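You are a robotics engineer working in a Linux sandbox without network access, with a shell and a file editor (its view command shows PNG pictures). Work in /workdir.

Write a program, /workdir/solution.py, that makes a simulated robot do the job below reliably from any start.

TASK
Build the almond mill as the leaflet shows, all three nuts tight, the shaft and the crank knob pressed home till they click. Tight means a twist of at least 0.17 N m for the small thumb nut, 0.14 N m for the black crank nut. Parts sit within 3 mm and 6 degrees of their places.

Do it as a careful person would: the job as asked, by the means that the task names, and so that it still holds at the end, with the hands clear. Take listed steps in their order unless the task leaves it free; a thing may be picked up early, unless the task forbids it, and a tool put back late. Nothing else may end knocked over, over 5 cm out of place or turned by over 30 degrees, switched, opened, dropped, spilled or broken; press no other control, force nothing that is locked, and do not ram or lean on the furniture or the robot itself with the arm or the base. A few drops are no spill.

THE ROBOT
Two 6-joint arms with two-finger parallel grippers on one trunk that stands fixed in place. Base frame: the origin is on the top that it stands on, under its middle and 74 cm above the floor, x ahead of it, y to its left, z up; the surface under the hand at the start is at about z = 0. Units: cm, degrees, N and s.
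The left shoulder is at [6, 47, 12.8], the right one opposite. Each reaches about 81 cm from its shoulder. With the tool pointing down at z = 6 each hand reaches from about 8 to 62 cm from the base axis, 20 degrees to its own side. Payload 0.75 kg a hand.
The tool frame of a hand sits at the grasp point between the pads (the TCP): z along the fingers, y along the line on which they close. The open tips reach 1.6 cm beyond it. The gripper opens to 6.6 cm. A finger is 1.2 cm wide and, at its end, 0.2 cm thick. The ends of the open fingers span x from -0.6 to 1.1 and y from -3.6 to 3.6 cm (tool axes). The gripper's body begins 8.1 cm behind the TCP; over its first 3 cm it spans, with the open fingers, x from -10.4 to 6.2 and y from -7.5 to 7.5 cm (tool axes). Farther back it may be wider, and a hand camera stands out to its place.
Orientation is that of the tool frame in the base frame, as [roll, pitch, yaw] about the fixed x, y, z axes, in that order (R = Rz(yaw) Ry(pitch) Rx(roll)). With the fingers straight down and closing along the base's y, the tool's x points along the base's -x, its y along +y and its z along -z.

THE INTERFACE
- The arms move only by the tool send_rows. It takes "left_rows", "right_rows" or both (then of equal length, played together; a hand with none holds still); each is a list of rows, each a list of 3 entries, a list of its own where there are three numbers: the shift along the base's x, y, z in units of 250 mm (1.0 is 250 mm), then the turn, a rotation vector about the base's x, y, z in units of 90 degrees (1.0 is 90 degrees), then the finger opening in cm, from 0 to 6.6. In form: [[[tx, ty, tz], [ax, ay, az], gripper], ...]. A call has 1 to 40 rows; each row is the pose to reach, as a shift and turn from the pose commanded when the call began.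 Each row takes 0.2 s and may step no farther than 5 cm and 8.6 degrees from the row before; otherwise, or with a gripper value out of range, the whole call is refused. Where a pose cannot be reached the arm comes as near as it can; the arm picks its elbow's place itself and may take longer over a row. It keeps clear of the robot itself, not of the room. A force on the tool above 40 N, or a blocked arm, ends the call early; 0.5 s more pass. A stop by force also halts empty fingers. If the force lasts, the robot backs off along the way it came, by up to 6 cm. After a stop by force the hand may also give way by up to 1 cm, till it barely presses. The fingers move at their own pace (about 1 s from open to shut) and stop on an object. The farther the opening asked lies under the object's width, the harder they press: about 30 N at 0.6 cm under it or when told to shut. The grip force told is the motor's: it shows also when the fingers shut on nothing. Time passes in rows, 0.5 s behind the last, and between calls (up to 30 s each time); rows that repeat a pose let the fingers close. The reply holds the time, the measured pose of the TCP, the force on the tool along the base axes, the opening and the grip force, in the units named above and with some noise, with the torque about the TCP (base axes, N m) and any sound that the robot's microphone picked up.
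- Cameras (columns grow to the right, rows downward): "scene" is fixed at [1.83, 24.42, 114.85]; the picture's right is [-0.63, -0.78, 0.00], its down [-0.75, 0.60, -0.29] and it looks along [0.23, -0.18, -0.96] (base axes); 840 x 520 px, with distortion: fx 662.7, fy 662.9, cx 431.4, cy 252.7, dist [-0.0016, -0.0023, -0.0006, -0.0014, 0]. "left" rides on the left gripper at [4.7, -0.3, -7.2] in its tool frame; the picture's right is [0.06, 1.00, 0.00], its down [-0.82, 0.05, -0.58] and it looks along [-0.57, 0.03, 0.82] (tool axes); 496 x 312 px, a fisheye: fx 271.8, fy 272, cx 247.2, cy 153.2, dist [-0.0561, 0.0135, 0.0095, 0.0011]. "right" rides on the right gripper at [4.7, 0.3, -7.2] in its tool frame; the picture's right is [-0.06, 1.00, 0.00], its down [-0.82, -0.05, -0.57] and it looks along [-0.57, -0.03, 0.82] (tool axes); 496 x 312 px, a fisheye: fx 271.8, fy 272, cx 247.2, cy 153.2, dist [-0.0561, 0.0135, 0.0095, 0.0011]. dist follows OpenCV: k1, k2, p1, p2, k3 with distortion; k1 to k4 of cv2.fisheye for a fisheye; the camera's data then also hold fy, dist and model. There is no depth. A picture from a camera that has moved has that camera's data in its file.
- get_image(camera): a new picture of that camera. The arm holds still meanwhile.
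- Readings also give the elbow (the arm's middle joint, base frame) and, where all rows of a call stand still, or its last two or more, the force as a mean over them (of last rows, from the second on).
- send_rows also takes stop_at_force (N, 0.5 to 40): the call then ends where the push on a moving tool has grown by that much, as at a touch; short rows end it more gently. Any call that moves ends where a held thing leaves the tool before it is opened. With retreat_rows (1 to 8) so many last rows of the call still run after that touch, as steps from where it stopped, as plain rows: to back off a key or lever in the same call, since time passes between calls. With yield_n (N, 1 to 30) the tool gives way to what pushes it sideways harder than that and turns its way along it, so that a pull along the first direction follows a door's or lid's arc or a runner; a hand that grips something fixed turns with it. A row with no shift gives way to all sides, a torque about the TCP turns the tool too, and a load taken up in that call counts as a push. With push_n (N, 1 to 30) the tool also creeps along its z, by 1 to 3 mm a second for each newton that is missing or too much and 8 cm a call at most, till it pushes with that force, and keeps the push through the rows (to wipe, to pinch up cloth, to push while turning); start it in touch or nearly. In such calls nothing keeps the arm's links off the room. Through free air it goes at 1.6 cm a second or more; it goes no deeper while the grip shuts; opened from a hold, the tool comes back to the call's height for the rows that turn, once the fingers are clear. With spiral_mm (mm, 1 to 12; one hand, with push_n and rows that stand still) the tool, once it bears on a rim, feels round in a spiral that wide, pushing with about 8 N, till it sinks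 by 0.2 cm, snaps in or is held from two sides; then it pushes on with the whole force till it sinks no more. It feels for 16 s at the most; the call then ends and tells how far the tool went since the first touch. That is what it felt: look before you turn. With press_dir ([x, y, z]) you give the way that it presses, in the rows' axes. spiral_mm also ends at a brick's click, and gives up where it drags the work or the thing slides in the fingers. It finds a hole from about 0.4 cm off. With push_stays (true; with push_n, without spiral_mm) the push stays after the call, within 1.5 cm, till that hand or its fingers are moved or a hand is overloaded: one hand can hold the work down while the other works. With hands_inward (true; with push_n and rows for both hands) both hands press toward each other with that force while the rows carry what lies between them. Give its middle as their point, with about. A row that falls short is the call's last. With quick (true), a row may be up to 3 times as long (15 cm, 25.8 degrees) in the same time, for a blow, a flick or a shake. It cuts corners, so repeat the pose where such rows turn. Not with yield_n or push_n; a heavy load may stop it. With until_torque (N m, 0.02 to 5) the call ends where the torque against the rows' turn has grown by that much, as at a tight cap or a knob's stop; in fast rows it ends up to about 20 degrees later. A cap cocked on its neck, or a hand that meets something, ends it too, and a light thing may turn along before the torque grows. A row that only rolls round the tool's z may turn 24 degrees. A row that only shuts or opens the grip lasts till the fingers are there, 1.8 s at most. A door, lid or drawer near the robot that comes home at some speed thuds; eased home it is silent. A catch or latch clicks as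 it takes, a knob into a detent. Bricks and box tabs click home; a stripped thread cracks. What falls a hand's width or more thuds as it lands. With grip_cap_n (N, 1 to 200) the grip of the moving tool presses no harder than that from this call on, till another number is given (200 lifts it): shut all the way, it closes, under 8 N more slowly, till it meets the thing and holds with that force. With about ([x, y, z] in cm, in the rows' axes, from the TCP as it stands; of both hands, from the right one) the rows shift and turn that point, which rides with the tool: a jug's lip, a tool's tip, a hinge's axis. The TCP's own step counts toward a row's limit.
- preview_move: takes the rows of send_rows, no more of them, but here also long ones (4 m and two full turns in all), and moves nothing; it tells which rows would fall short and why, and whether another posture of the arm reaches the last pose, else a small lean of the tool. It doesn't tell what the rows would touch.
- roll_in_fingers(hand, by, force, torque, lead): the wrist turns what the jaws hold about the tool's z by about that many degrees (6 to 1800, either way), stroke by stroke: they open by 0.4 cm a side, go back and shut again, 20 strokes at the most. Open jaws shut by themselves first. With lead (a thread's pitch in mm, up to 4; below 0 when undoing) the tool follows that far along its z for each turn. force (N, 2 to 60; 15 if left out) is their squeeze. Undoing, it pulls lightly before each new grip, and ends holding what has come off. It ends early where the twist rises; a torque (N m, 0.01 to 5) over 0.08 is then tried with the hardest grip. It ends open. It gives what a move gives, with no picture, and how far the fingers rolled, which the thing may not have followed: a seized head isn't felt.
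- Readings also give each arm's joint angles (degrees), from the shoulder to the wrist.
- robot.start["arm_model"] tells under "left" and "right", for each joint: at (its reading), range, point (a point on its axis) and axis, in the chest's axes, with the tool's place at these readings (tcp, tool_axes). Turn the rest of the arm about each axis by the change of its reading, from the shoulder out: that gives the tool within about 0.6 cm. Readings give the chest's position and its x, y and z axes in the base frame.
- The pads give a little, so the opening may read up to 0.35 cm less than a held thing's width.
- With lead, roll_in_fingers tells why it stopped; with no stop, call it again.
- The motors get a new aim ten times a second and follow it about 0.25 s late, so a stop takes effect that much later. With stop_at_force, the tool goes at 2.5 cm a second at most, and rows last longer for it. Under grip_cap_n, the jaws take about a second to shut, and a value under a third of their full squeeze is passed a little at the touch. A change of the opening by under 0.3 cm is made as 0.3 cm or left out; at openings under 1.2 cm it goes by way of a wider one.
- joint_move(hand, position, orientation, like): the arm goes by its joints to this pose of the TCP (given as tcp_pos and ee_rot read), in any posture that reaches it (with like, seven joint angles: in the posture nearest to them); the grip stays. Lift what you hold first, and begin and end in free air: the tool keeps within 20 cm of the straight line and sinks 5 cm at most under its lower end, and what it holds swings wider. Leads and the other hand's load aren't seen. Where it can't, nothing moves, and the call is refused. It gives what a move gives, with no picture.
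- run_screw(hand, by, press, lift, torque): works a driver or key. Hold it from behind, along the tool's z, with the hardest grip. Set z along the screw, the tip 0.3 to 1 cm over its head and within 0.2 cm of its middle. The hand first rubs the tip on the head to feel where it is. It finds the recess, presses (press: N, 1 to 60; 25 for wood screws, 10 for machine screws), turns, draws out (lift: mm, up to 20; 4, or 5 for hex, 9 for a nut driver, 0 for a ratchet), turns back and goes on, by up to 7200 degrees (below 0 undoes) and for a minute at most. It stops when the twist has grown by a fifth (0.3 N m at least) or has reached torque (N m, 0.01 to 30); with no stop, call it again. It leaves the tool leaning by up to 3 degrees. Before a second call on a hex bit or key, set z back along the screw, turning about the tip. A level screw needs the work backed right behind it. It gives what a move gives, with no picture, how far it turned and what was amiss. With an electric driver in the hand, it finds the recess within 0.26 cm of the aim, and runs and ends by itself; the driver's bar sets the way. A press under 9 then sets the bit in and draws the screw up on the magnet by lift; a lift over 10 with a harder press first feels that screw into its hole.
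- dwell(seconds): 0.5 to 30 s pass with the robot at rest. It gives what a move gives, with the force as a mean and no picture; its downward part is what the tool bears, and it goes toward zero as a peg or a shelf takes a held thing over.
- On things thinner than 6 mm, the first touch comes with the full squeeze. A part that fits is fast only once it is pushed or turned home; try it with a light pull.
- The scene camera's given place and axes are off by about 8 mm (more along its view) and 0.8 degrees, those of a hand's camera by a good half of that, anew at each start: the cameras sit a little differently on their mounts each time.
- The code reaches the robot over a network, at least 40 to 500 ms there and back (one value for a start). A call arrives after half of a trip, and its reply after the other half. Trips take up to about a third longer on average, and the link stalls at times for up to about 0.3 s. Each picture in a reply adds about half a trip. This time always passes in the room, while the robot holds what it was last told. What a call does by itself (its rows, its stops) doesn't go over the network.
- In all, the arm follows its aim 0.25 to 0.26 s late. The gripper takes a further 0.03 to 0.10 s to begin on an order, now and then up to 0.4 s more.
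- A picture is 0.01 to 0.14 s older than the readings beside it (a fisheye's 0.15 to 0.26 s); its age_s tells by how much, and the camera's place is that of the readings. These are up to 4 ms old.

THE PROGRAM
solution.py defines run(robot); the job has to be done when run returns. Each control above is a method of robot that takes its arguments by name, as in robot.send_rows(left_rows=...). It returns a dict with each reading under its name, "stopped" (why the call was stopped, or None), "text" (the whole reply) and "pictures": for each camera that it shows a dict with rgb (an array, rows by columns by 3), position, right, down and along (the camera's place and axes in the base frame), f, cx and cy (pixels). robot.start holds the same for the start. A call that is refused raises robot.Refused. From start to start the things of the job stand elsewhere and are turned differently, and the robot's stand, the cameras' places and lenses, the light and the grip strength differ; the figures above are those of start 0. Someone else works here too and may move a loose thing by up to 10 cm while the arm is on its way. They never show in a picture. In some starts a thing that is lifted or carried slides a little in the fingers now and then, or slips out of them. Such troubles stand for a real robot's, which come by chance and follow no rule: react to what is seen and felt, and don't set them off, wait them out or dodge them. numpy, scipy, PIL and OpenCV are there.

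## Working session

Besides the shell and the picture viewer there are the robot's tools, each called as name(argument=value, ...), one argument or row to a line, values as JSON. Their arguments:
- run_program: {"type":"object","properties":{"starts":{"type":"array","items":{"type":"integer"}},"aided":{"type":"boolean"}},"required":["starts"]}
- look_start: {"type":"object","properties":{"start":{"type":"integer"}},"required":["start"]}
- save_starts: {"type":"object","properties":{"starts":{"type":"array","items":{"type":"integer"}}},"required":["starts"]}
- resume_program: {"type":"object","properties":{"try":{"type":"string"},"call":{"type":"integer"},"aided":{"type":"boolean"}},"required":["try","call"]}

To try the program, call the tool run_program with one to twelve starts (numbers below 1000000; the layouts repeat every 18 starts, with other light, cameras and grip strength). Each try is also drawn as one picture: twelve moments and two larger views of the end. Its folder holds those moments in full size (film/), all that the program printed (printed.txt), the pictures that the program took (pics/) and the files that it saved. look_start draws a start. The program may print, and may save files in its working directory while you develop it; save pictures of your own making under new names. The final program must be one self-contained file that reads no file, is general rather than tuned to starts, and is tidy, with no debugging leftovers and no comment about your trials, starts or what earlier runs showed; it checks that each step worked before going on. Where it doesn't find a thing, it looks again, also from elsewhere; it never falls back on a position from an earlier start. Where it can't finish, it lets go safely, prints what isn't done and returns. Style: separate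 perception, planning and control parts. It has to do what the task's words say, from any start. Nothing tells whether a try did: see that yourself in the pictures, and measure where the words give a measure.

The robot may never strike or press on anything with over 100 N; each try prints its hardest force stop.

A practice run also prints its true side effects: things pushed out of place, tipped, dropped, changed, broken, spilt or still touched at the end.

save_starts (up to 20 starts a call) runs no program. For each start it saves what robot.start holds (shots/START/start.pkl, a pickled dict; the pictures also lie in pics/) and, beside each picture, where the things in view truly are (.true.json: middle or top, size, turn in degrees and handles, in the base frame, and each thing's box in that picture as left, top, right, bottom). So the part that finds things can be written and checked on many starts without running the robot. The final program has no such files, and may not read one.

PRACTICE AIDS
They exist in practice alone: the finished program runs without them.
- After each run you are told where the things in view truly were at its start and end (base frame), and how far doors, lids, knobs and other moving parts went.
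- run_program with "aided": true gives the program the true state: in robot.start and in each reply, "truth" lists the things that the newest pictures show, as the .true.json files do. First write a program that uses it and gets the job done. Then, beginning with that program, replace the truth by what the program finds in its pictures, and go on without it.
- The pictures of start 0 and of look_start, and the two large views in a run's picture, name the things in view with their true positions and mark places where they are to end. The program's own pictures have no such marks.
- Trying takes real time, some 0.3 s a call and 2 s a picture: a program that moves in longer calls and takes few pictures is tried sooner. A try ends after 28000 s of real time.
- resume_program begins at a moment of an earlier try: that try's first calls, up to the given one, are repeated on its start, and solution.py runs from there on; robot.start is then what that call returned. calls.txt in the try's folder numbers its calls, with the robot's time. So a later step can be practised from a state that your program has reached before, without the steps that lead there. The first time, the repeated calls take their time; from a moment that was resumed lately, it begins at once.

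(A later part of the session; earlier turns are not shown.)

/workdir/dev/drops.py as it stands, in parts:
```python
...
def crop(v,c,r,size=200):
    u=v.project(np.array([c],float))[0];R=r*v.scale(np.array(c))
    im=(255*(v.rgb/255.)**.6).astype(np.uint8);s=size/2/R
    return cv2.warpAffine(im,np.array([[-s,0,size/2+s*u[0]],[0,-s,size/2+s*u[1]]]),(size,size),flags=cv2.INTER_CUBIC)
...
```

run_program(
  starts=[114,115,116,117,119,120,122,123,126,143],
  aided=false,
)

```text
start 114: the program ran to its end; ended at 2670 s after 1420 calls; force stops 0; side effects: none; picture: runs/051_start114/film.png
truly, at the start (base frame, cm): mill base middle [34.4, 7.6, 4.5], turned -90.0 degrees; side panel middle [40.6, 26.5, 2.9], turned -90.0 degrees; side panel middle [44.6, 26.5, 2.9], turned -90.0 degrees; side panel middle [48.6, 26.5, 2.9], turned -90.0 degrees; meal drawer middle [15.0, -0.6, 2.4], turned -93.0 degrees; green deck plate middle [45.1, 46.2, 1.1], turned -131.0 degrees; cone burr middle [46.1, 13.8, 1.1], turned -38.0 degrees; ring burr middle [20.3, 14.3, 1.1], turned -72.0 degrees; feed worm middle [45.4, 7.0, 1.1], turned -130.0 degrees; copper hopper middle [46.3, -23.3, 2.4], turned 165.0 degrees; black bridge middle [35.8, -8.7, 0.7], turned -131.0 degrees; brass bush middle [21.8, -13.1, 0.8], turned -170.0 degrees; mill crank middle [20.6, -18.6, 1.1], turned -10.0 degrees; copper spacer middle [48.6, -8.4, 0.4], turned -169.0 degrees; small thumb nut middle [9.8, 32.1, 0.8], turned -140.0 degrees; small thumb nut middle [17.2, 31.5, 0.8], turned -73.0 degrees
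truly, at the end (base frame, cm): mill base middle [32.3, 10.5, 4.5], turned -88.0 degrees; side panel middle [32.4, 5.2, 4.1], turned 2.0 degrees; meal drawer middle [30.7, 10.4, 4.0], turned -89.0 degrees; green deck plate middle [32.3, 10.4, 7.7], turned 91.0 degrees; cone burr middle [32.2, 10.4, 9.3], turned -47.0 degrees; ring burr middle [32.2, 10.3, 8.7], turned -133.0 degrees; feed worm middle [32.3, 10.4, 11.4], turned -98.0 degrees; copper hopper middle [32.2, 10.3, 11.2], turned -72.0 degrees; black bridge middle [32.3, 10.4, 13.8], turned -89.0 degrees; brass bush middle [32.3, 10.4, 14.5], turned -161.0 degrees; mill crank middle [32.4, 7.1, 16.2], turned -88.0 degrees; small thumb nut middle [37.9, 5.1, 8.3], turned -130.0 degrees; small thumb nut middle [26.6, 15.8, 8.3], turned -92.0 degrees; mill shaft middle [32.3, 10.4, 12.7], turned -161.0 degrees; black crank nut middle [32.3, 10.4, 18.0], turned 33.0 degrees; crank knob middle [32.5, 3.4, 17.6], turned -78.0 degrees
Setback: the copper hopper is not where it should be.
The mill is built: three nuts felt tight, shaft and knob heard to click.

start 115: the program ran to its end; ended at 2817 s after 1596 calls; force stops 0; side effects: none; picture: runs/051_start115/film.png
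truly, at the start (base frame, cm): mill base middle [39.1, 8.1, 4.5], turned -102.0 degrees; side panel middle [40.6, 26.5, 2.9], turned -90.0 degrees; side panel middle [44.6, 26.5, 2.9], turned -90.0 degrees; side panel middle [48.6, 26.5, 2.9], turned -90.0 degrees; meal drawer middle [8.6, 28.2, 2.4], turned 85.0 degrees; green deck plate middle [33.3, 48.5, 1.1], turned 89.0 degrees; cone burr middle [42.9, -5.6, 1.1], turned 103.0 degrees; ring burr middle [22.7, -4.6, 1.1], turned -145.0 degrees; feed worm middle [34.2, -5.9, 1.1], turned -13.0 degrees; copper hopper middle [45.1, -14.0, 2.4], turned -90.0 degrees; black bridge middle [19.2, -17.3, 0.7], turned -52.0 degrees; brass bush middle [33.0, -17.6, 0.8], turned 35.0 degrees; mill crank middle [37.1, -26.9, 1.1], turned -143.0 degrees; copper spacer middle [46.9, -24.9, 0.4], turned -167.0 degrees; small thumb nut middle [33.6, 30.7, 0.8], turned 174.0 degrees; small thumb nut middle [20.1, 42.2, 0.8], turned 145.0 degrees
truly, at the end (base frame, cm): mill base middle [36.6, 11.0, 4.5], turned -102.0 degrees; side panel middle [35.5, 5.8, 4.1], turned -12.0 degrees; meal drawer middle [35.2, 11.2, 4.0], turned -103.0 degrees; green deck plate middle [36.7, 10.9, 7.7], turned 77.0 degrees; cone burr middle [36.7, 11.0, 9.3], turned 153.0 degrees; ring burr middle [36.7, 11.0, 8.7], turned -113.0 degrees; feed worm middle [36.6, 11.0, 11.4], turned 41.0 degrees; copper hopper middle [36.8, 11.0, 11.2], turned -16.0 degrees; black bridge middle [36.7, 11.0, 13.8], turned -103.0 degrees; brass bush middle [36.7, 10.9, 14.5], turned 83.0 degrees; mill crank middle [36.0, 7.7, 16.2], turned -102.0 degrees; copper spacer middle [36.7, 10.9, 16.8], turned -102.0 degrees; small thumb nut middle [40.8, 4.4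, 8.3], turned 124.0 degrees; small thumb nut middle [32.4, 17.6, 8.3], turned 145.0 degrees; mill shaft middle [36.7, 10.9, 12.7], turned -110.0 degrees; black crank nut middle [36.7, 10.9, 18.0], turned -92.0 degrees
Setback: the left arm was stopped: stopped in row 5 (left hand): the held thing left the tool; the commanded pose is now the measured one.
Setback: the copper hopper is not where it should be.
Setback: the right arm was stopped: stopped in row 5 (right hand): the held thing left the tool; the commanded pose is now the measured one.
The mill is built: three nuts felt tight, shaft and knob heard to click.

start 116: the program ran to its end; ended at 2267 s after 1456 calls; force stops 0; side effects: none; picture: runs/051_start116/film.png
truly, at the start (base frame, cm): mill base middle [32.0, 3.1, 4.5], turned -92.0 degrees; side panel middle [35.6, 21.5, 2.9], turned -90.0 degrees; side panel middle [39.6, 21.5, 2.9], turned -90.0 degrees; side panel middle [43.6, 21.5, 2.9], turned -90.0 degrees; meal drawer middle [15.9, 19.5, 2.4], turned -97.0 degrees; green deck plate middle [34.6, 41.8, 1.1], turned -172.0 degrees; cone burr middle [44.9, 6.7, 1.1], turned -140.0 degrees; ring burr middle [12.0, -10.1, 1.1], turned 151.0 degrees; feed worm middle [25.1, -7.9, 1.1], turned -100.0 degrees; copper hopper middle [34.2, -17.2, 2.4], turned -67.0 degrees; black bridge middle [21.5, -28.6, 0.7], turned -165.0 degrees; brass bush middle [18.5, -17.3, 0.8], turned -139.0 degrees; mill crank middle [10.3, -20.6, 1.1], turned 88.0 degrees; copper spacer middle [48.1, -26.2, 0.4], turned 167.0 degrees; small thumb nut middle [19.3, 27.7, 0.8], turned -68.0 degrees; small thumb nut middle [3.6, 34.2, 0.8], turned -8.0 degrees
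truly, at the end (base frame, cm): mill base middle [30.4, 6.3, 4.5], turned -93.0 degrees; side panel middle [30.1, 0.9, 4.1], turned -3.0 degrees; meal drawer middle [28.8, 6.3, 4.0], turned -93.0 degrees; green deck plate middle [30.4, 6.3, 7.7], turned 87.0 degrees; cone burr middle [30.4, 6.2, 9.3], turned -158.0 degrees; ring burr middle [30.4, 6.2, 8.7], turned 162.0 degrees; feed worm middle [30.4, 6.3, 11.4], turned -69.0 degrees; copper hopper middle [30.3, 6.3, 11.2], turned -131.0 degrees; black bridge middle [30.3, 6.3, 13.8], turned -93.0 degrees; brass bush middle [30.4, 6.3, 14.5], turned -117.0 degrees; mill crank middle [30.2, 3.0, 16.2], turned -93.0 degrees; small thumb nut middle [25.2, 12.0, 8.3], turned -108.0 degrees; small thumb nut middle [35.6, 0.5, 8.3], turned -3.0 degrees; mill shaft middle [30.4, 6.3, 12.7], turned -155.0 degrees; black crank nut middle [30.4, 6.3, 18.0], turned 86.0 degrees; crank knob middle [30.0, -0.7, 17.6], turned -30.0 degrees
Setback: the feed worm is not where it should be.
The mill is built: three nuts felt tight, shaft and knob heard to click.

start 117: the program ran to its end; ended at 2780 s after 1717 calls; force stops 0; side effects: none; picture: runs/051_start117/film.png
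truly, at the start (base frame, cm): mill base middle [31.4, 6.5, 4.5], turned -87.0 degrees; side panel middle [35.6, 21.5, 2.9], turned -90.0 degrees; side panel middle [39.6, 21.5, 2.9], turned -90.0 degrees; side panel middle [43.6, 21.5, 2.9], turned -90.0 degrees; meal drawer middle [21.7, 24.2, 2.4], turned -79.0 degrees; green deck plate middle [36.8, 39.3, 1.1], turned -103.0 degrees; cone burr middle [53.9, -20.9, 1.1], turned -39.0 degrees; ring burr middle [18.2, -4.4, 1.1], turned 26.0 degrees; feed worm middle [2.0, -18.1, 1.1], turned -125.0 degrees; copper hopper middle [38.4, -22.1, 2.4], turned -77.0 degrees; black bridge middle [27.7, -21.5, 0.7], turned -99.0 degrees; brass bush middle [19.2, -31.5, 0.8], turned -67.0 degrees; mill crank middle [11.3, -13.4, 1.1], turned -30.0 degrees; copper spacer middle [24.9, -9.4, 0.4], turned -72.0 degrees; small thumb nut middle [1.0, 30.9, 0.8], turned -101.0 degrees; small thumb nut middle [24.2, 38.7, 0.8], turned 69.0 degrees
truly, at the end (base frame, cm): mill base middle [31.4, 6.5, 4.5], turned -87.0 degrees; side panel middle [31.6, 1.2, 4.1], turned 3.0 degrees; meal drawer middle [29.9, 6.4, 4.0], turned -87.0 degrees; green deck plate middle [31.4, 6.4, 7.7], turned 93.0 degrees; cone burr middle [31.4, 6.4, 9.3], turned -48.0 degrees; ring burr middle [31.4, 6.4, 8.7], turned 46.0 degrees; feed worm middle [31.4, 6.4, 11.4], turned -135.0 degrees; copper hopper middle [31.4, 6.4, 11.2], turned -164.0 degrees; black bridge middle [31.4, 6.5, 13.8], turned -87.0 degrees; brass bush middle [31.4, 6.5, 14.5], turned -23.0 degrees; mill crank middle [31.6, 3.1, 16.2], turned -87.0 degrees; small thumb nut middle [25.6, 11.7, 8.3], turned -96.0 degrees; small thumb nut middle [37.2, 1.3, 8.3], turned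 82.0 degrees; mill shaft middle [31.4, 6.4, 12.7], turned 114.0 degrees; black crank nut middle [31.4, 6.4, 18.0], turned -10.0 degrees; crank knob middle [31.8, -0.5, 17.6], turned -56.0 degrees
Setback: the small thumb nut does not get tight.
Setback: the cone burr is not where it should be.
The mill is built: three nuts felt tight, shaft and knob heard to click.

start 119: the program ran to its end; ended at 1981 s after 1385 calls; force stops 0; side effects: none; picture: runs/051_start119/film.png
truly, at the start (base frame, cm): mill base middle [34.6, 10.0, 4.5], turned -90.0 degrees; side panel middle [40.6, 26.5, 2.9], turned -90.0 degrees; side panel middle [44.6, 26.5, 2.9], turned -90.0 degrees; side panel middle [48.6, 26.5, 2.9], turned -90.0 degrees; meal drawer middle [16.9, 16.1, 2.4], turned 70.0 degrees; green deck plate middle [56.3, 45.1, 1.1], turned -152.0 degrees; cone burr middle [15.1, -20.0, 1.1], turned 152.0 degrees; ring burr middle [57.1, -21.9, 1.1], turned -33.0 degrees; feed worm middle [25.9, -4.4, 1.1], turned -142.0 degrees; copper hopper middle [41.3, -19.7, 2.4], turned -97.0 degrees; black bridge middle [34.6, -7.4, 0.7], turned -97.0 degrees; brass bush middle [20.9, -2.6, 0.8], turned 3.0 degrees; mill crank middle [21.5, -11.1, 1.1], turned -33.0 degrees; copper spacer middle [25.0, -19.1, 0.4], turned 149.0 degrees; small thumb nut middle [39.9, 39.3, 0.8], turned -169.0 degrees; small thumb nut middle [34.3, 31.2, 0.8], turned 33.0 degrees
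truly, at the end (base frame, cm): mill base middle [34.6, 10.0, 4.5], turned -90.0 degrees; side panel middle [34.7, 4.7, 4.1], turned 0.0 degrees; meal drawer middle [33.1, 10.0, 4.0], turned -90.0 degrees; green deck plate middle [34.7, 9.9, 7.7], turned 90.0 degrees; cone burr middle [34.7, 9.9, 9.3], turned -179.0 degrees; ring burr middle [34.6, 9.8, 8.7], turned 33.0 degrees; feed worm middle [34.7, 9.9, 11.4], turned -128.0 degrees; copper hopper middle [34.6, 9.8, 11.2], turned -96.0 degrees; black bridge middle [34.7, 10.0, 13.8], turned -90.0 degrees; brass bush middle [34.7, 10.0, 14.5], turned 28.0 degrees; mill crank middle [34.7, 6.6, 16.2], turned -90.0 degrees; copper spacer middle [34.7, 9.9, 16.8], turned -179.0 degrees; small thumb nut middle [29.1, 15.5, 8.3], turned 125.0 degrees; small thumb nut middle [40.1, 4.5, 8.3], turned -3.0 degrees; mill shaft middle [34.7, 9.9, 12.7], turned -146.0 degrees; black crank nut middle [34.7, 9.9, 18.0], turned 155.0 degrees
Setback: the ring burr is not where it should be.
The mill is built: three nuts felt tight, shaft and knob heard to click.

start 120: the program ran to its end; ended at 1917 s after 1350 calls; force stops 0; side effects: none; picture: runs/051_start120/film.png
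truly, at the start (base frame, cm): mill base middle [41.5, 10.8, 4.5], turned 178.0 degrees; side panel middle [40.6, 26.5, 2.9], turned -90.0 degrees; side panel middle [44.6, 26.5, 2.9], turned -90.0 degrees; side panel middle [48.6, 26.5, 2.9], turned -90.0 degrees; meal drawer middle [24.5, 41.1, 2.4], turned -173.0 degrees; green deck plate middle [41.6, 44.8, 1.1], turned 49.0 degrees; cone burr middle [34.3, -14.5, 1.1], turned -148.0 degrees; ring burr middle [20.4, 8.4, 1.1], turned -179.0 degrees; feed worm middle [14.2, -1.6, 1.1], turned 18.0 degrees; copper hopper middle [44.9, -23.7, 2.4], turned -129.0 degrees; black bridge middle [11.9, -12.6, 0.7], turned 122.0 degrees; brass bush middle [28.2, -4.3, 0.8], turned -162.0 degrees; mill crank middle [27.0, -25.3, 1.1], turned -22.0 degrees; copper spacer middle [34.6, -9.1, 0.4], turned 158.0 degrees; small thumb nut middle [28.5, 27.4, 0.8], turned 61.0 degrees; small thumb nut middle [25.3, 15.6, 0.8], turned 123.0 degrees
truly, at the end (base frame, cm): mill base middle [38.7, 12.9, 4.5], turned 179.0 degrees; side panel middle [38.6, 7.6, 4.1], turned -1.0 degrees; side panel middle [33.4, 13.0, 4.1], turned -91.0 degrees; meal drawer middle [38.7, 14.4, 4.0], turned 178.0 degrees; green deck plate middle [38.7, 12.9, 7.7], turned -1.0 degrees; cone burr middle [38.6, 12.9, 9.3], turned -99.0 degrees; ring burr middle [38.6, 12.9, 8.7], turned -151.0 degrees; feed worm middle [38.6, 12.9, 11.4], turned 47.0 degrees; copper hopper middle [38.5, 12.9, 11.2], turned -146.0 degrees; black bridge middle [38.6, 12.9, 13.8], turned 179.0 degrees; brass bush middle [38.7, 12.9, 14.5], turned -163.0 degrees; mill crank middle [35.3, 13.0, 16.2], turned 177.0 degrees; copper spacer middle [38.6, 12.9, 16.8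], turned -179.0 degrees; small thumb nut middle [33.0, 7.5, 8.3], turned 10.0 degrees; small thumb nut middle [44.3, 18.3, 8.3], turned 103.0 degrees; mill shaft middle [38.7, 12.9, 12.7], turned -167.0 degrees
The mill is built: three nuts felt tight, shaft and knob heard to click.

start 122: the program ran to its end; ended at 4489 s after 3894 calls; force stops 0; side effects: none; picture: runs/051_start122/film.png
truly, at the start (base frame, cm): mill base middle [42.4, 10.4, 4.5], turned -98.0 degrees; side panel middle [40.6, 26.5, 2.9], turned -90.0 degrees; side panel middle [44.6, 26.5, 2.9], turned -90.0 degrees; side panel middle [48.6, 26.5, 2.9], turned -90.0 degrees; meal drawer middle [27.8, 25.7, 2.4], turned -96.0 degrees; green deck plate middle [41.6, 40.5, 1.1], turned -90.0 degrees; cone burr middle [13.3, -4.2, 1.1], turned -171.0 degrees; ring burr middle [11.3, 1.5, 1.1], turned -92.0 degrees; feed worm middle [20.5, 1.3, 1.1], turned -48.0 degrees; copper hopper middle [42.7, -13.6, 2.4], turned -159.0 degrees; black bridge middle [12.9, 14.9, 0.7], turned -88.0 degrees; brass bush middle [19.0, -5.0, 0.8], turned -124.0 degrees; mill crank middle [13.9, -20.0, 1.1], turned -39.0 degrees; copper spacer middle [24.7, -7.9, 0.4], turned 122.0 degrees; small thumb nut middle [17.5, 26.1, 0.8], turned 11.0 degrees; small thumb nut middle [37.2, 52.2, 0.8], turned 151.0 degrees
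truly, at the end (base frame, cm): mill base middle [39.2, 12.3, 4.5], turned -94.0 degrees; meal drawer middle [37.6, 12.4, 4.0], turned -94.0 degrees; green deck plate middle [39.2, 12.2, 7.7], turned -94.0 degrees; cone burr middle [39.3, 12.2, 9.3], turned -148.0 degrees; ring burr middle [39.2, 12.1, 8.7], turned 92.0 degrees; feed worm middle [39.3, 12.1, 11.4], turned -64.0 degrees; copper hopper middle [39.2, 12.0, 11.2], turned 150.0 degrees; black bridge middle [39.3, 12.1, 13.8], turned -107.0 degrees; brass bush middle [39.3, 12.1, 14.5], turned -89.0 degrees; mill crank middle [41.8, 14.5, 16.1], turned 45.0 degrees; copper spacer middle [39.4, 12.1, 16.9], turned -143.0 degrees; small thumb nut middle [44.3, 6.4, 8.3], turned 94.0 degrees; small thumb nut middle [34.1, 18.2, 8.3], turned 127.0 degrees; mill shaft middle [39.3, 12.1, 12.8], turned 37.0 degrees; black crank nut middle [39.4, 12.1, 18.3], turned 30.0 degrees; crank knob middle [19.1, 14.4, 1.8], turned 167.0 degrees
Setback: the black crank nut does not get tight.
Setback: the black crank nut does not get tight.
Setback: the black crank nut does not get tight.
Setback: the black crank nut does not get tight.
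Setback: the black crank nut does not get tight.
Setback: the black crank nut does not get tight.
Setback: the black crank nut does not get tight.
Setback: the black crank nut does not get tight.
Stopped: the black crank nut does not get tight. Not done: black crank nut, crank knob.

start 123: the program ran to its end; ended at 2211 s after 1450 calls; force stops 0; side effects: none; picture: runs/051_start123/film.png
truly, at the start (base frame, cm): mill base middle [34.6, 10.0, 4.5], turned -90.0 degrees; side panel middle [40.6, 26.5, 2.9], turned -90.0 degrees; side panel middle [44.6, 26.5, 2.9], turned -90.0 degrees; side panel middle [48.6, 26.5, 2.9], turned -90.0 degrees; meal drawer middle [24.8, 28.5, 2.4], turned -156.0 degrees; green deck plate middle [35.8, 50.5, 1.1], turned 127.0 degrees; cone burr middle [47.0, -18.3, 1.1], turned -88.0 degrees; ring burr middle [39.0, -2.6, 1.1], turned 7.0 degrees; feed worm middle [23.0, 13.9, 1.1], turned 55.0 degrees; copper hopper middle [15.3, -2.7, 2.4], turned 78.0 degrees; black bridge middle [38.6, -15.2, 0.7], turned 77.0 degrees; brass bush middle [49.3, 11.2, 0.8], turned -175.0 degrees; mill crank middle [24.6, -9.1, 1.1], turned -89.0 degrees; copper spacer middle [47.5, 3.6, 0.4], turned -107.0 degrees; small thumb nut middle [22.0, 8.3, 0.8], turned -72.0 degrees; small thumb nut middle [15.3, 9.9, 0.8], turned 106.0 degrees
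truly, at the end (base frame, cm): mill base middle [34.6, 10.0, 4.5], turned -90.0 degrees; side panel middle [34.6, 4.6, 4.1], turned 0.0 degrees; meal drawer middle [33.1, 10.0, 4.0], turned -90.0 degrees; green deck plate middle [34.7, 9.9, 7.7], turned 90.0 degrees; cone burr middle [34.7, 9.9, 9.3], turned -9.0 degrees; ring burr middle [34.6, 9.9, 8.7], turned 33.0 degrees; feed worm middle [34.7, 9.9, 11.4], turned 24.0 degrees; copper hopper middle [34.7, 9.8, 11.2], turned 47.0 degrees; black bridge middle [34.7, 9.9, 13.8], turned 90.0 degrees; brass bush middle [34.7, 9.9, 14.5], turned -176.0 degrees; mill crank middle [34.7, 6.5, 16.2], turned -90.0 degrees; small thumb nut middle [29.1, 15.5, 8.3], turned -138.0 degrees; small thumb nut middle [40.1, 4.5, 8.3], turned 97.0 degrees; mill shaft middle [34.7, 9.9, 12.7], turned -156.0 degrees; black crank nut middle [34.7, 9.9, 18.0], turned 21.0 degrees; crank knob middle [34.7, 2.9, 17.6], turned -17.0 degrees
The mill is built: three nuts felt tight, shaft and knob heard to click.

start 126: the program ran to its end; ended at 2324 s after 1645 calls; force stops 0; side effects: none; picture: runs/051_start126/film.png
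truly, at the start (base frame, cm): mill base middle [35.1, 9.7, 4.5], turned -81.0 degrees; side panel middle [40.6, 26.5, 2.9], turned -90.0 degrees; side panel middle [44.6, 26.5, 2.9], turned -90.0 degrees; side panel middle [48.6, 26.5, 2.9], turned -90.0 degrees; meal drawer middle [14.6, 11.1, 2.4], turned -176.0 degrees; green deck plate middle [44.7, 48.4, 1.1], turned -112.0 degrees; cone burr middle [42.8, -15.3, 1.1], turned -162.0 degrees; ring burr middle [15.8, -8.7, 1.1], turned -176.0 degrees; feed worm middle [24.7, -25.8, 1.1], turned -54.0 degrees; copper hopper middle [53.8, -20.3, 2.4], turned 97.0 degrees; black bridge middle [39.4, -25.7, 0.7], turned 146.0 degrees; brass bush middle [49.2, 7.3, 0.8], turned 128.0 degrees; mill crank middle [13.9, -1.2, 1.1], turned 178.0 degrees; copper spacer middle [18.5, -27.5, 0.4], turned 46.0 degrees; small thumb nut middle [12.6, 36.4, 0.8], turned -168.0 degrees; small thumb nut middle [22.8, 31.7, 0.8], turned -32.0 degrees
truly, at the end (base frame, cm): mill base middle [35.1, 9.7, 4.5], turned -81.0 degrees; side panel middle [36.1, 4.5, 4.1], turned 9.0 degrees; meal drawer middle [33.6, 9.5, 4.0], turned -81.0 degrees; green deck plate middle [35.2, 9.6, 7.7], turned 99.0 degrees; cone burr middle [35.3, 9.6, 9.3], turned -103.0 degrees; ring burr middle [35.2, 9.6, 8.7], turned -154.0 degrees; feed worm middle [35.2, 9.6, 11.4], turned -1.0 degrees; copper hopper middle [35.2, 9.6, 11.2], turned 150.0 degrees; black bridge middle [35.2, 9.7, 13.8], turned -81.0 degrees; brass bush middle [35.3, 9.7, 14.5], turned 96.0 degrees; mill crank middle [35.8, 6.4, 16.2], turned -81.0 degrees; copper spacer middle [35.3, 9.6, 16.8], turned 63.0 degrees; small thumb nut middle [28.9, 14.3, 8.3], turned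 180.0 degrees; small thumb nut middle [41.4, 5.1, 8.3], turned 7.0 degrees; mill shaft middle [35.2, 9.6, 12.7], turned 79.0 degrees; black crank nut middle [35.2, 9.6, 18.0], turned 121.0 degrees
Setback: the meal drawer is not where it should be.
The mill is built: three nuts felt tight, shaft and knob heard to click.

start 143: the program ran to its end; ended at 2049 s after 1422 calls; force stops 0; side effects: none; picture: runs/051_start143/film.png
truly, at the start (base frame, cm): mill base middle [35.5, 19.3, 4.5], turned -2.0 degrees; side panel middle [40.6, 36.5, 2.9], turned -90.0 degrees; side panel middle [44.6, 36.5, 2.9], turned -90.0 degrees; side panel middle [48.6, 36.5, 2.9], turned -90.0 degrees; meal drawer middle [35.9, 56.0, 2.4], turned -103.0 degrees; green deck plate middle [56.8, 53.9, 1.1], turned -73.0 degrees; cone burr middle [37.7, -9.2, 1.1], turned -81.0 degrees; ring burr middle [29.5, -6.1, 1.1], turned 37.0 degrees; feed worm middle [8.3, 32.8, 1.1], turned -6.0 degrees; copper hopper middle [48.7, -9.7, 2.4], turned -114.0 degrees; black bridge middle [37.8, 3.3, 0.7], turned 1.0 degrees; brass bush middle [15.6, 10.8, 0.8], turned -145.0 degrees; mill crank middle [19.1, -8.9, 1.1], turned -51.0 degrees; copper spacer middle [24.5, 3.4, 0.4], turned -56.0 degrees; small thumb nut middle [24.8, 52.7, 0.8], turned -19.0 degrees; small thumb nut middle [30.2, 40.9, 0.8], turned 44.0 degrees
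truly, at the end (base frame, cm): mill base middle [35.5, 19.3, 4.5], turned -2.0 degrees; side panel middle [30.3, 19.5, 4.1], turned -92.0 degrees; meal drawer middle [35.5, 17.7, 4.0], turned -2.0 degrees; green deck plate middle [35.5, 19.3, 7.7], turned -2.0 degrees; cone burr middle [35.5, 19.3, 9.3], turned -24.0 degrees; ring burr middle [35.5, 19.3, 8.7], turned 80.0 degrees; feed worm middle [35.5, 19.3, 11.4], turned -25.0 degrees; copper hopper middle [35.5, 19.2, 11.2], turned -71.0 degrees; black bridge middle [35.5, 19.3, 13.8], turned -2.0 degrees; brass bush middle [35.5, 19.3, 14.5], turned -117.0 degrees; mill crank middle [38.9, 19.2, 16.2], turned -2.0 degrees; copper spacer middle [35.5, 19.4, 16.8], turned -59.0 degrees; small thumb nut middle [29.8, 14.0, 8.3], turned -23.0 degrees; small thumb nut middle [41.2, 24.6, 8.3], turned -11.0 degrees; mill shaft middle [35.5, 19.3, 12.7], turned -161.0 degrees; black crank nut middle [35.5, 19.3, 18.0], turned 36.0 degrees
Setback: the mill is not where it stood.
Setback: the left arm was stopped: stopped in row 5 (left hand): the held thing left the tool; the commanded pose is now the measured one.
The mill is built: three nuts felt tight, shaft and knob heard to click.
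```

```bash
cd /workdir; md5sum solution.py dev/final.py; ls runs/051_start122 | head; ls runs/051_start122/film; python3 - <<'EOF'
from PIL import Image
import glob
ims=[Image.open(f).crop((0,600,640,1000)) for f in sorted(glob.glob('/workdir/runs/051_*/film.png'))]
W=Image.new('RGB',(640*3,400*4))
for i,m in enumerate(ims): W.paste(m,(640*(i%3),400*(i//3)))
W.save('/workdir/v/a.png')
EOF
```

```text
d4c57f950ef044877aa86b312fceed3f  solution.py
d4c57f950ef044877aa86b312fceed3f  dev/final.py
calls.txt
film
film.png
pics
printed.txt
solution.py
00_0s.png
01_109s.png
02_229s.png
03_441s.png
04_832s.png
05_1152s.png
06_1580s.png
07_2152s.png
08_2930s.png
09_3420s.png
10_3991s.png
11_4489s.png
```

View /workdir/runs/051_start122/film.png

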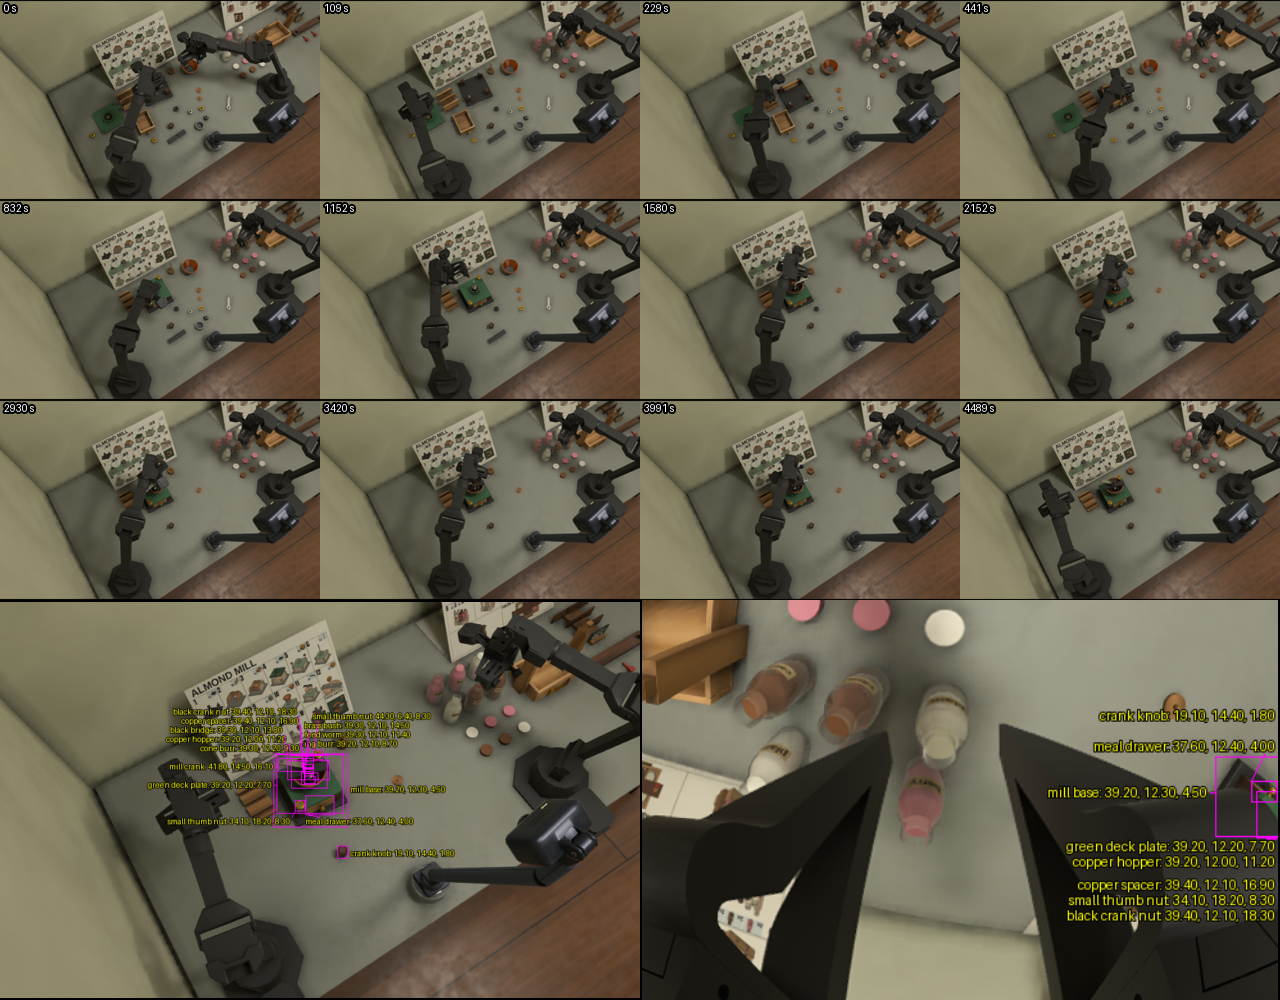

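View /workdir/v/a.png

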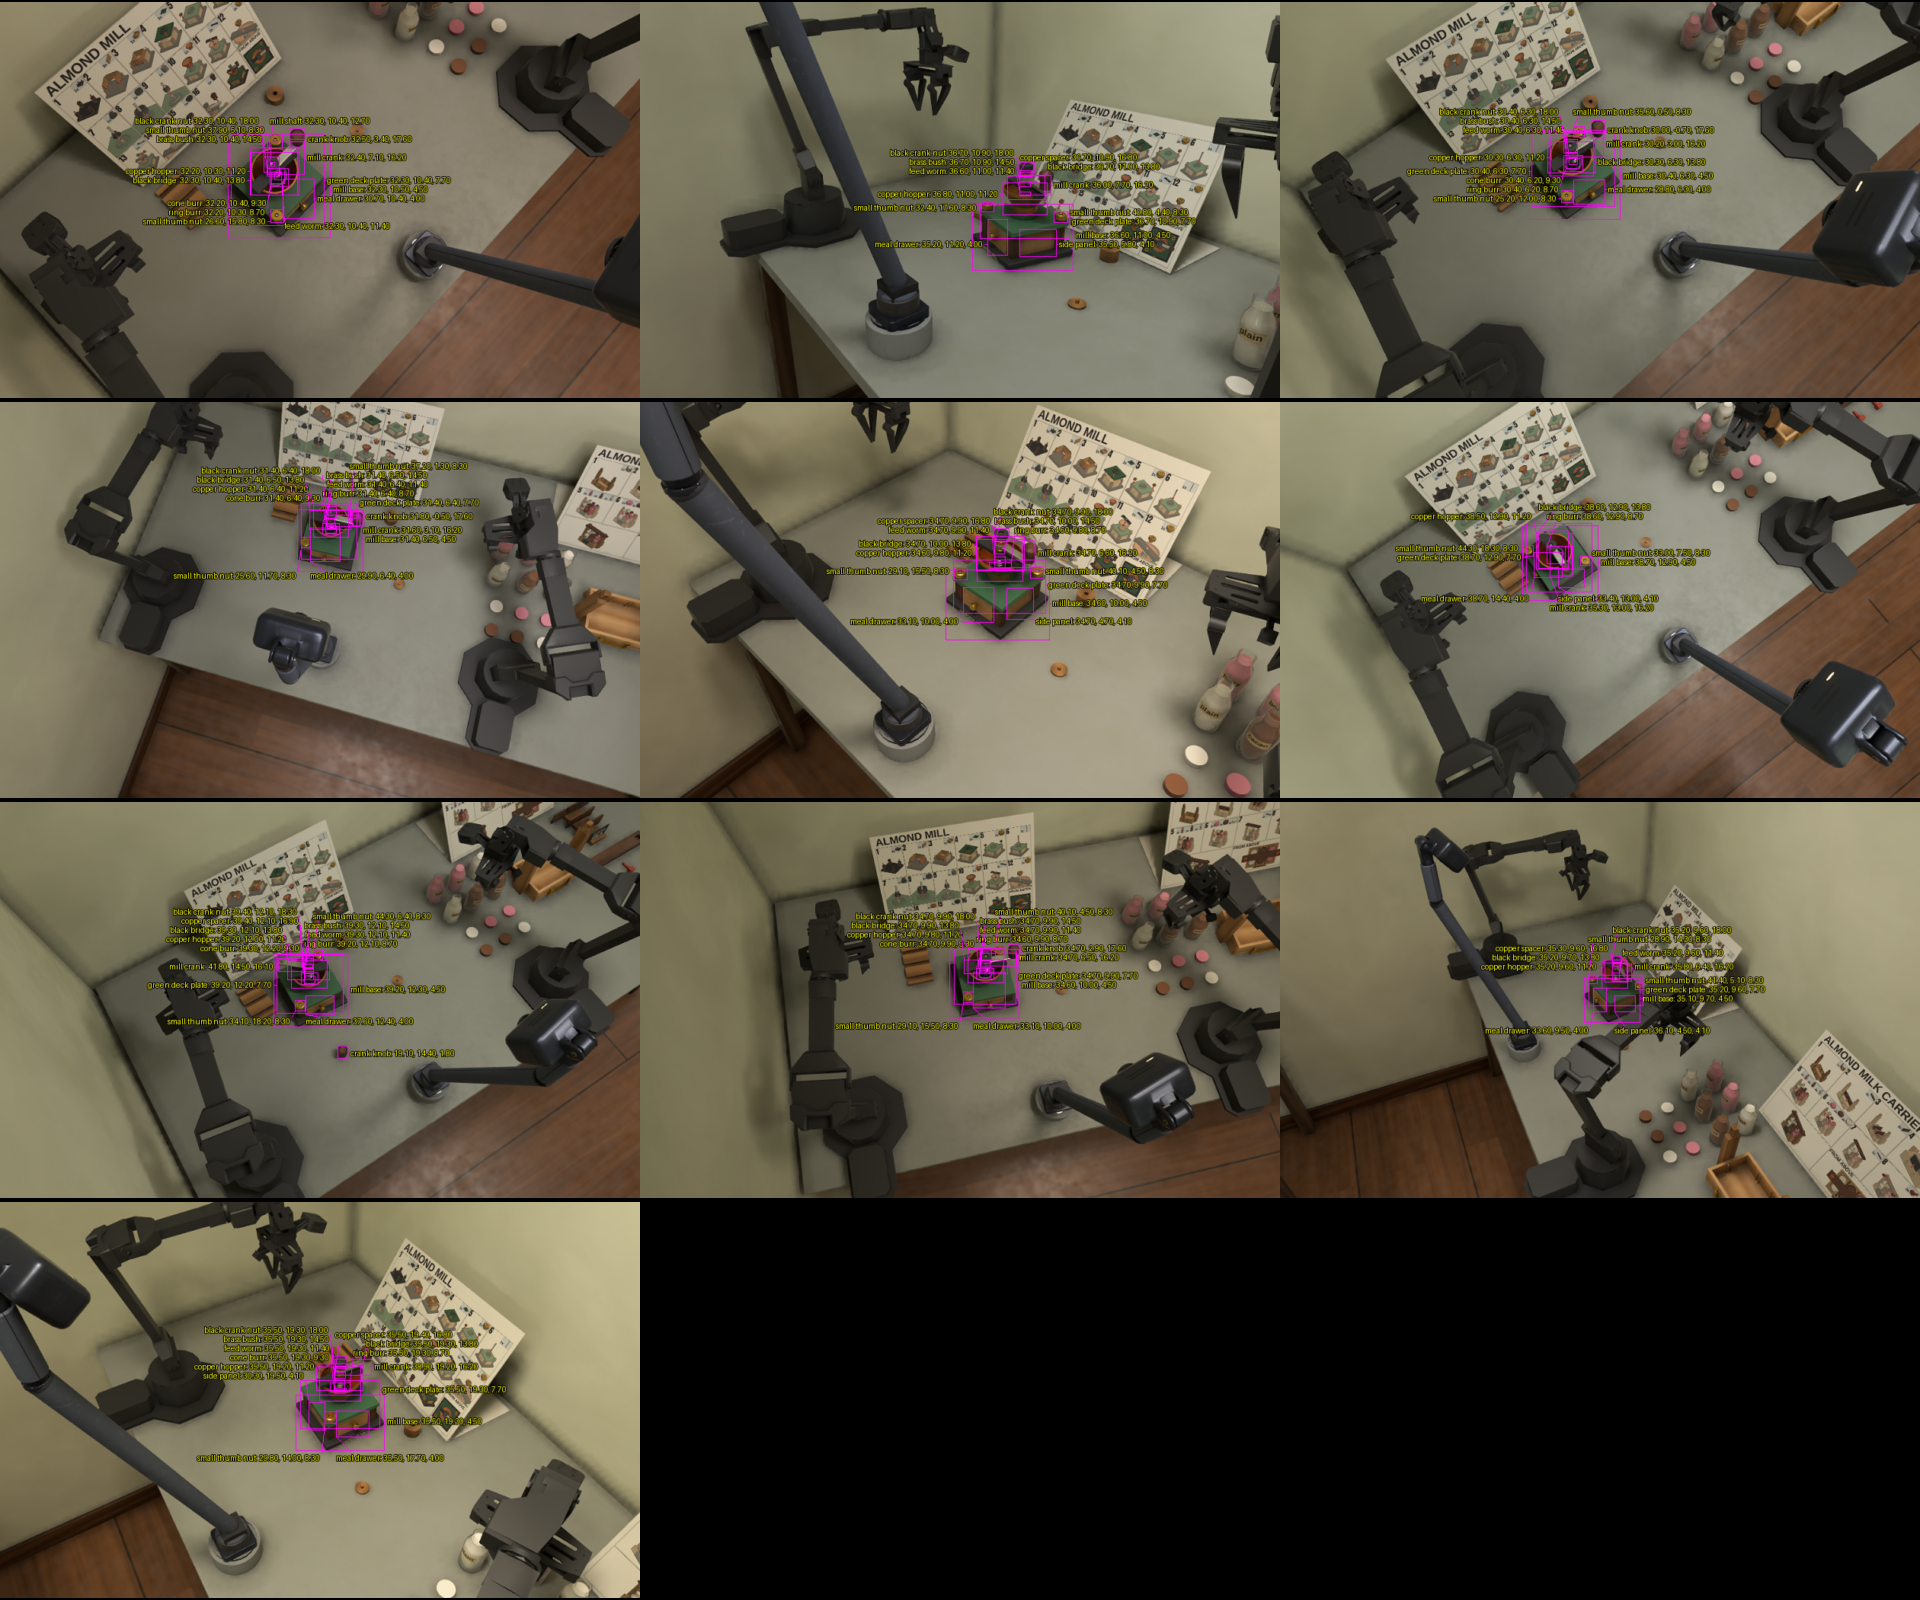

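```bash
cd /workdir; python3 - <<'EOF'
from PIL import Image, ImageDraw
import glob
S=(115,119,120,126,143)
W=Image.new('RGB',(496*3,312*2))
for i,s in enumerate(S):
    fs=sorted(glob.glob(f'runs/051_start{s}/pics/*left.png'),key=lambda f:int(f.split('/')[-1].split('_')[0]))
    m=Image.open(fs[-1]).convert('RGB').resize((496,312)).rotate(180).point(lambda v:255*(v/255)**.6)
    ImageDraw.Draw(m).text((5,295),f'{s} {fs[-1].split("/")[-1]}',fill='red');W.paste(m,(496*(i%3),312*(i//3)))
W.save('v/b.png')
EOF
```

```text
(no output)
```

View /workdir/v/b.png

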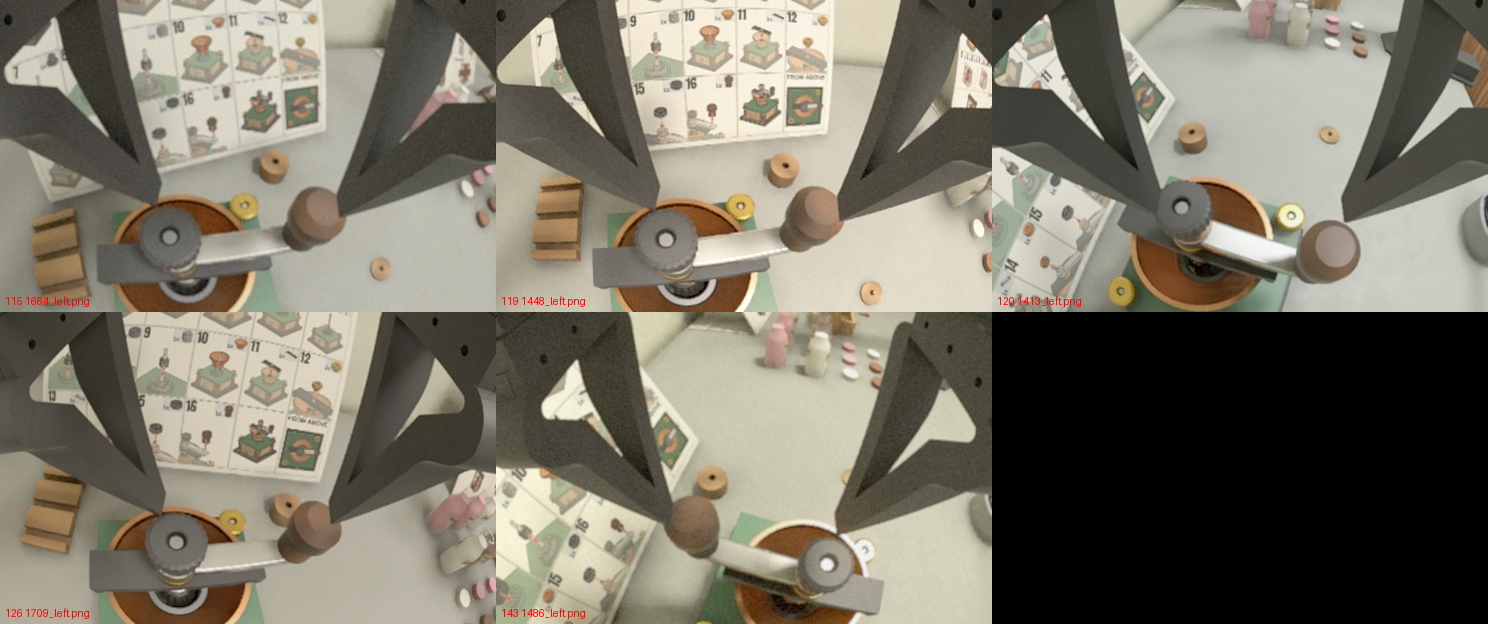

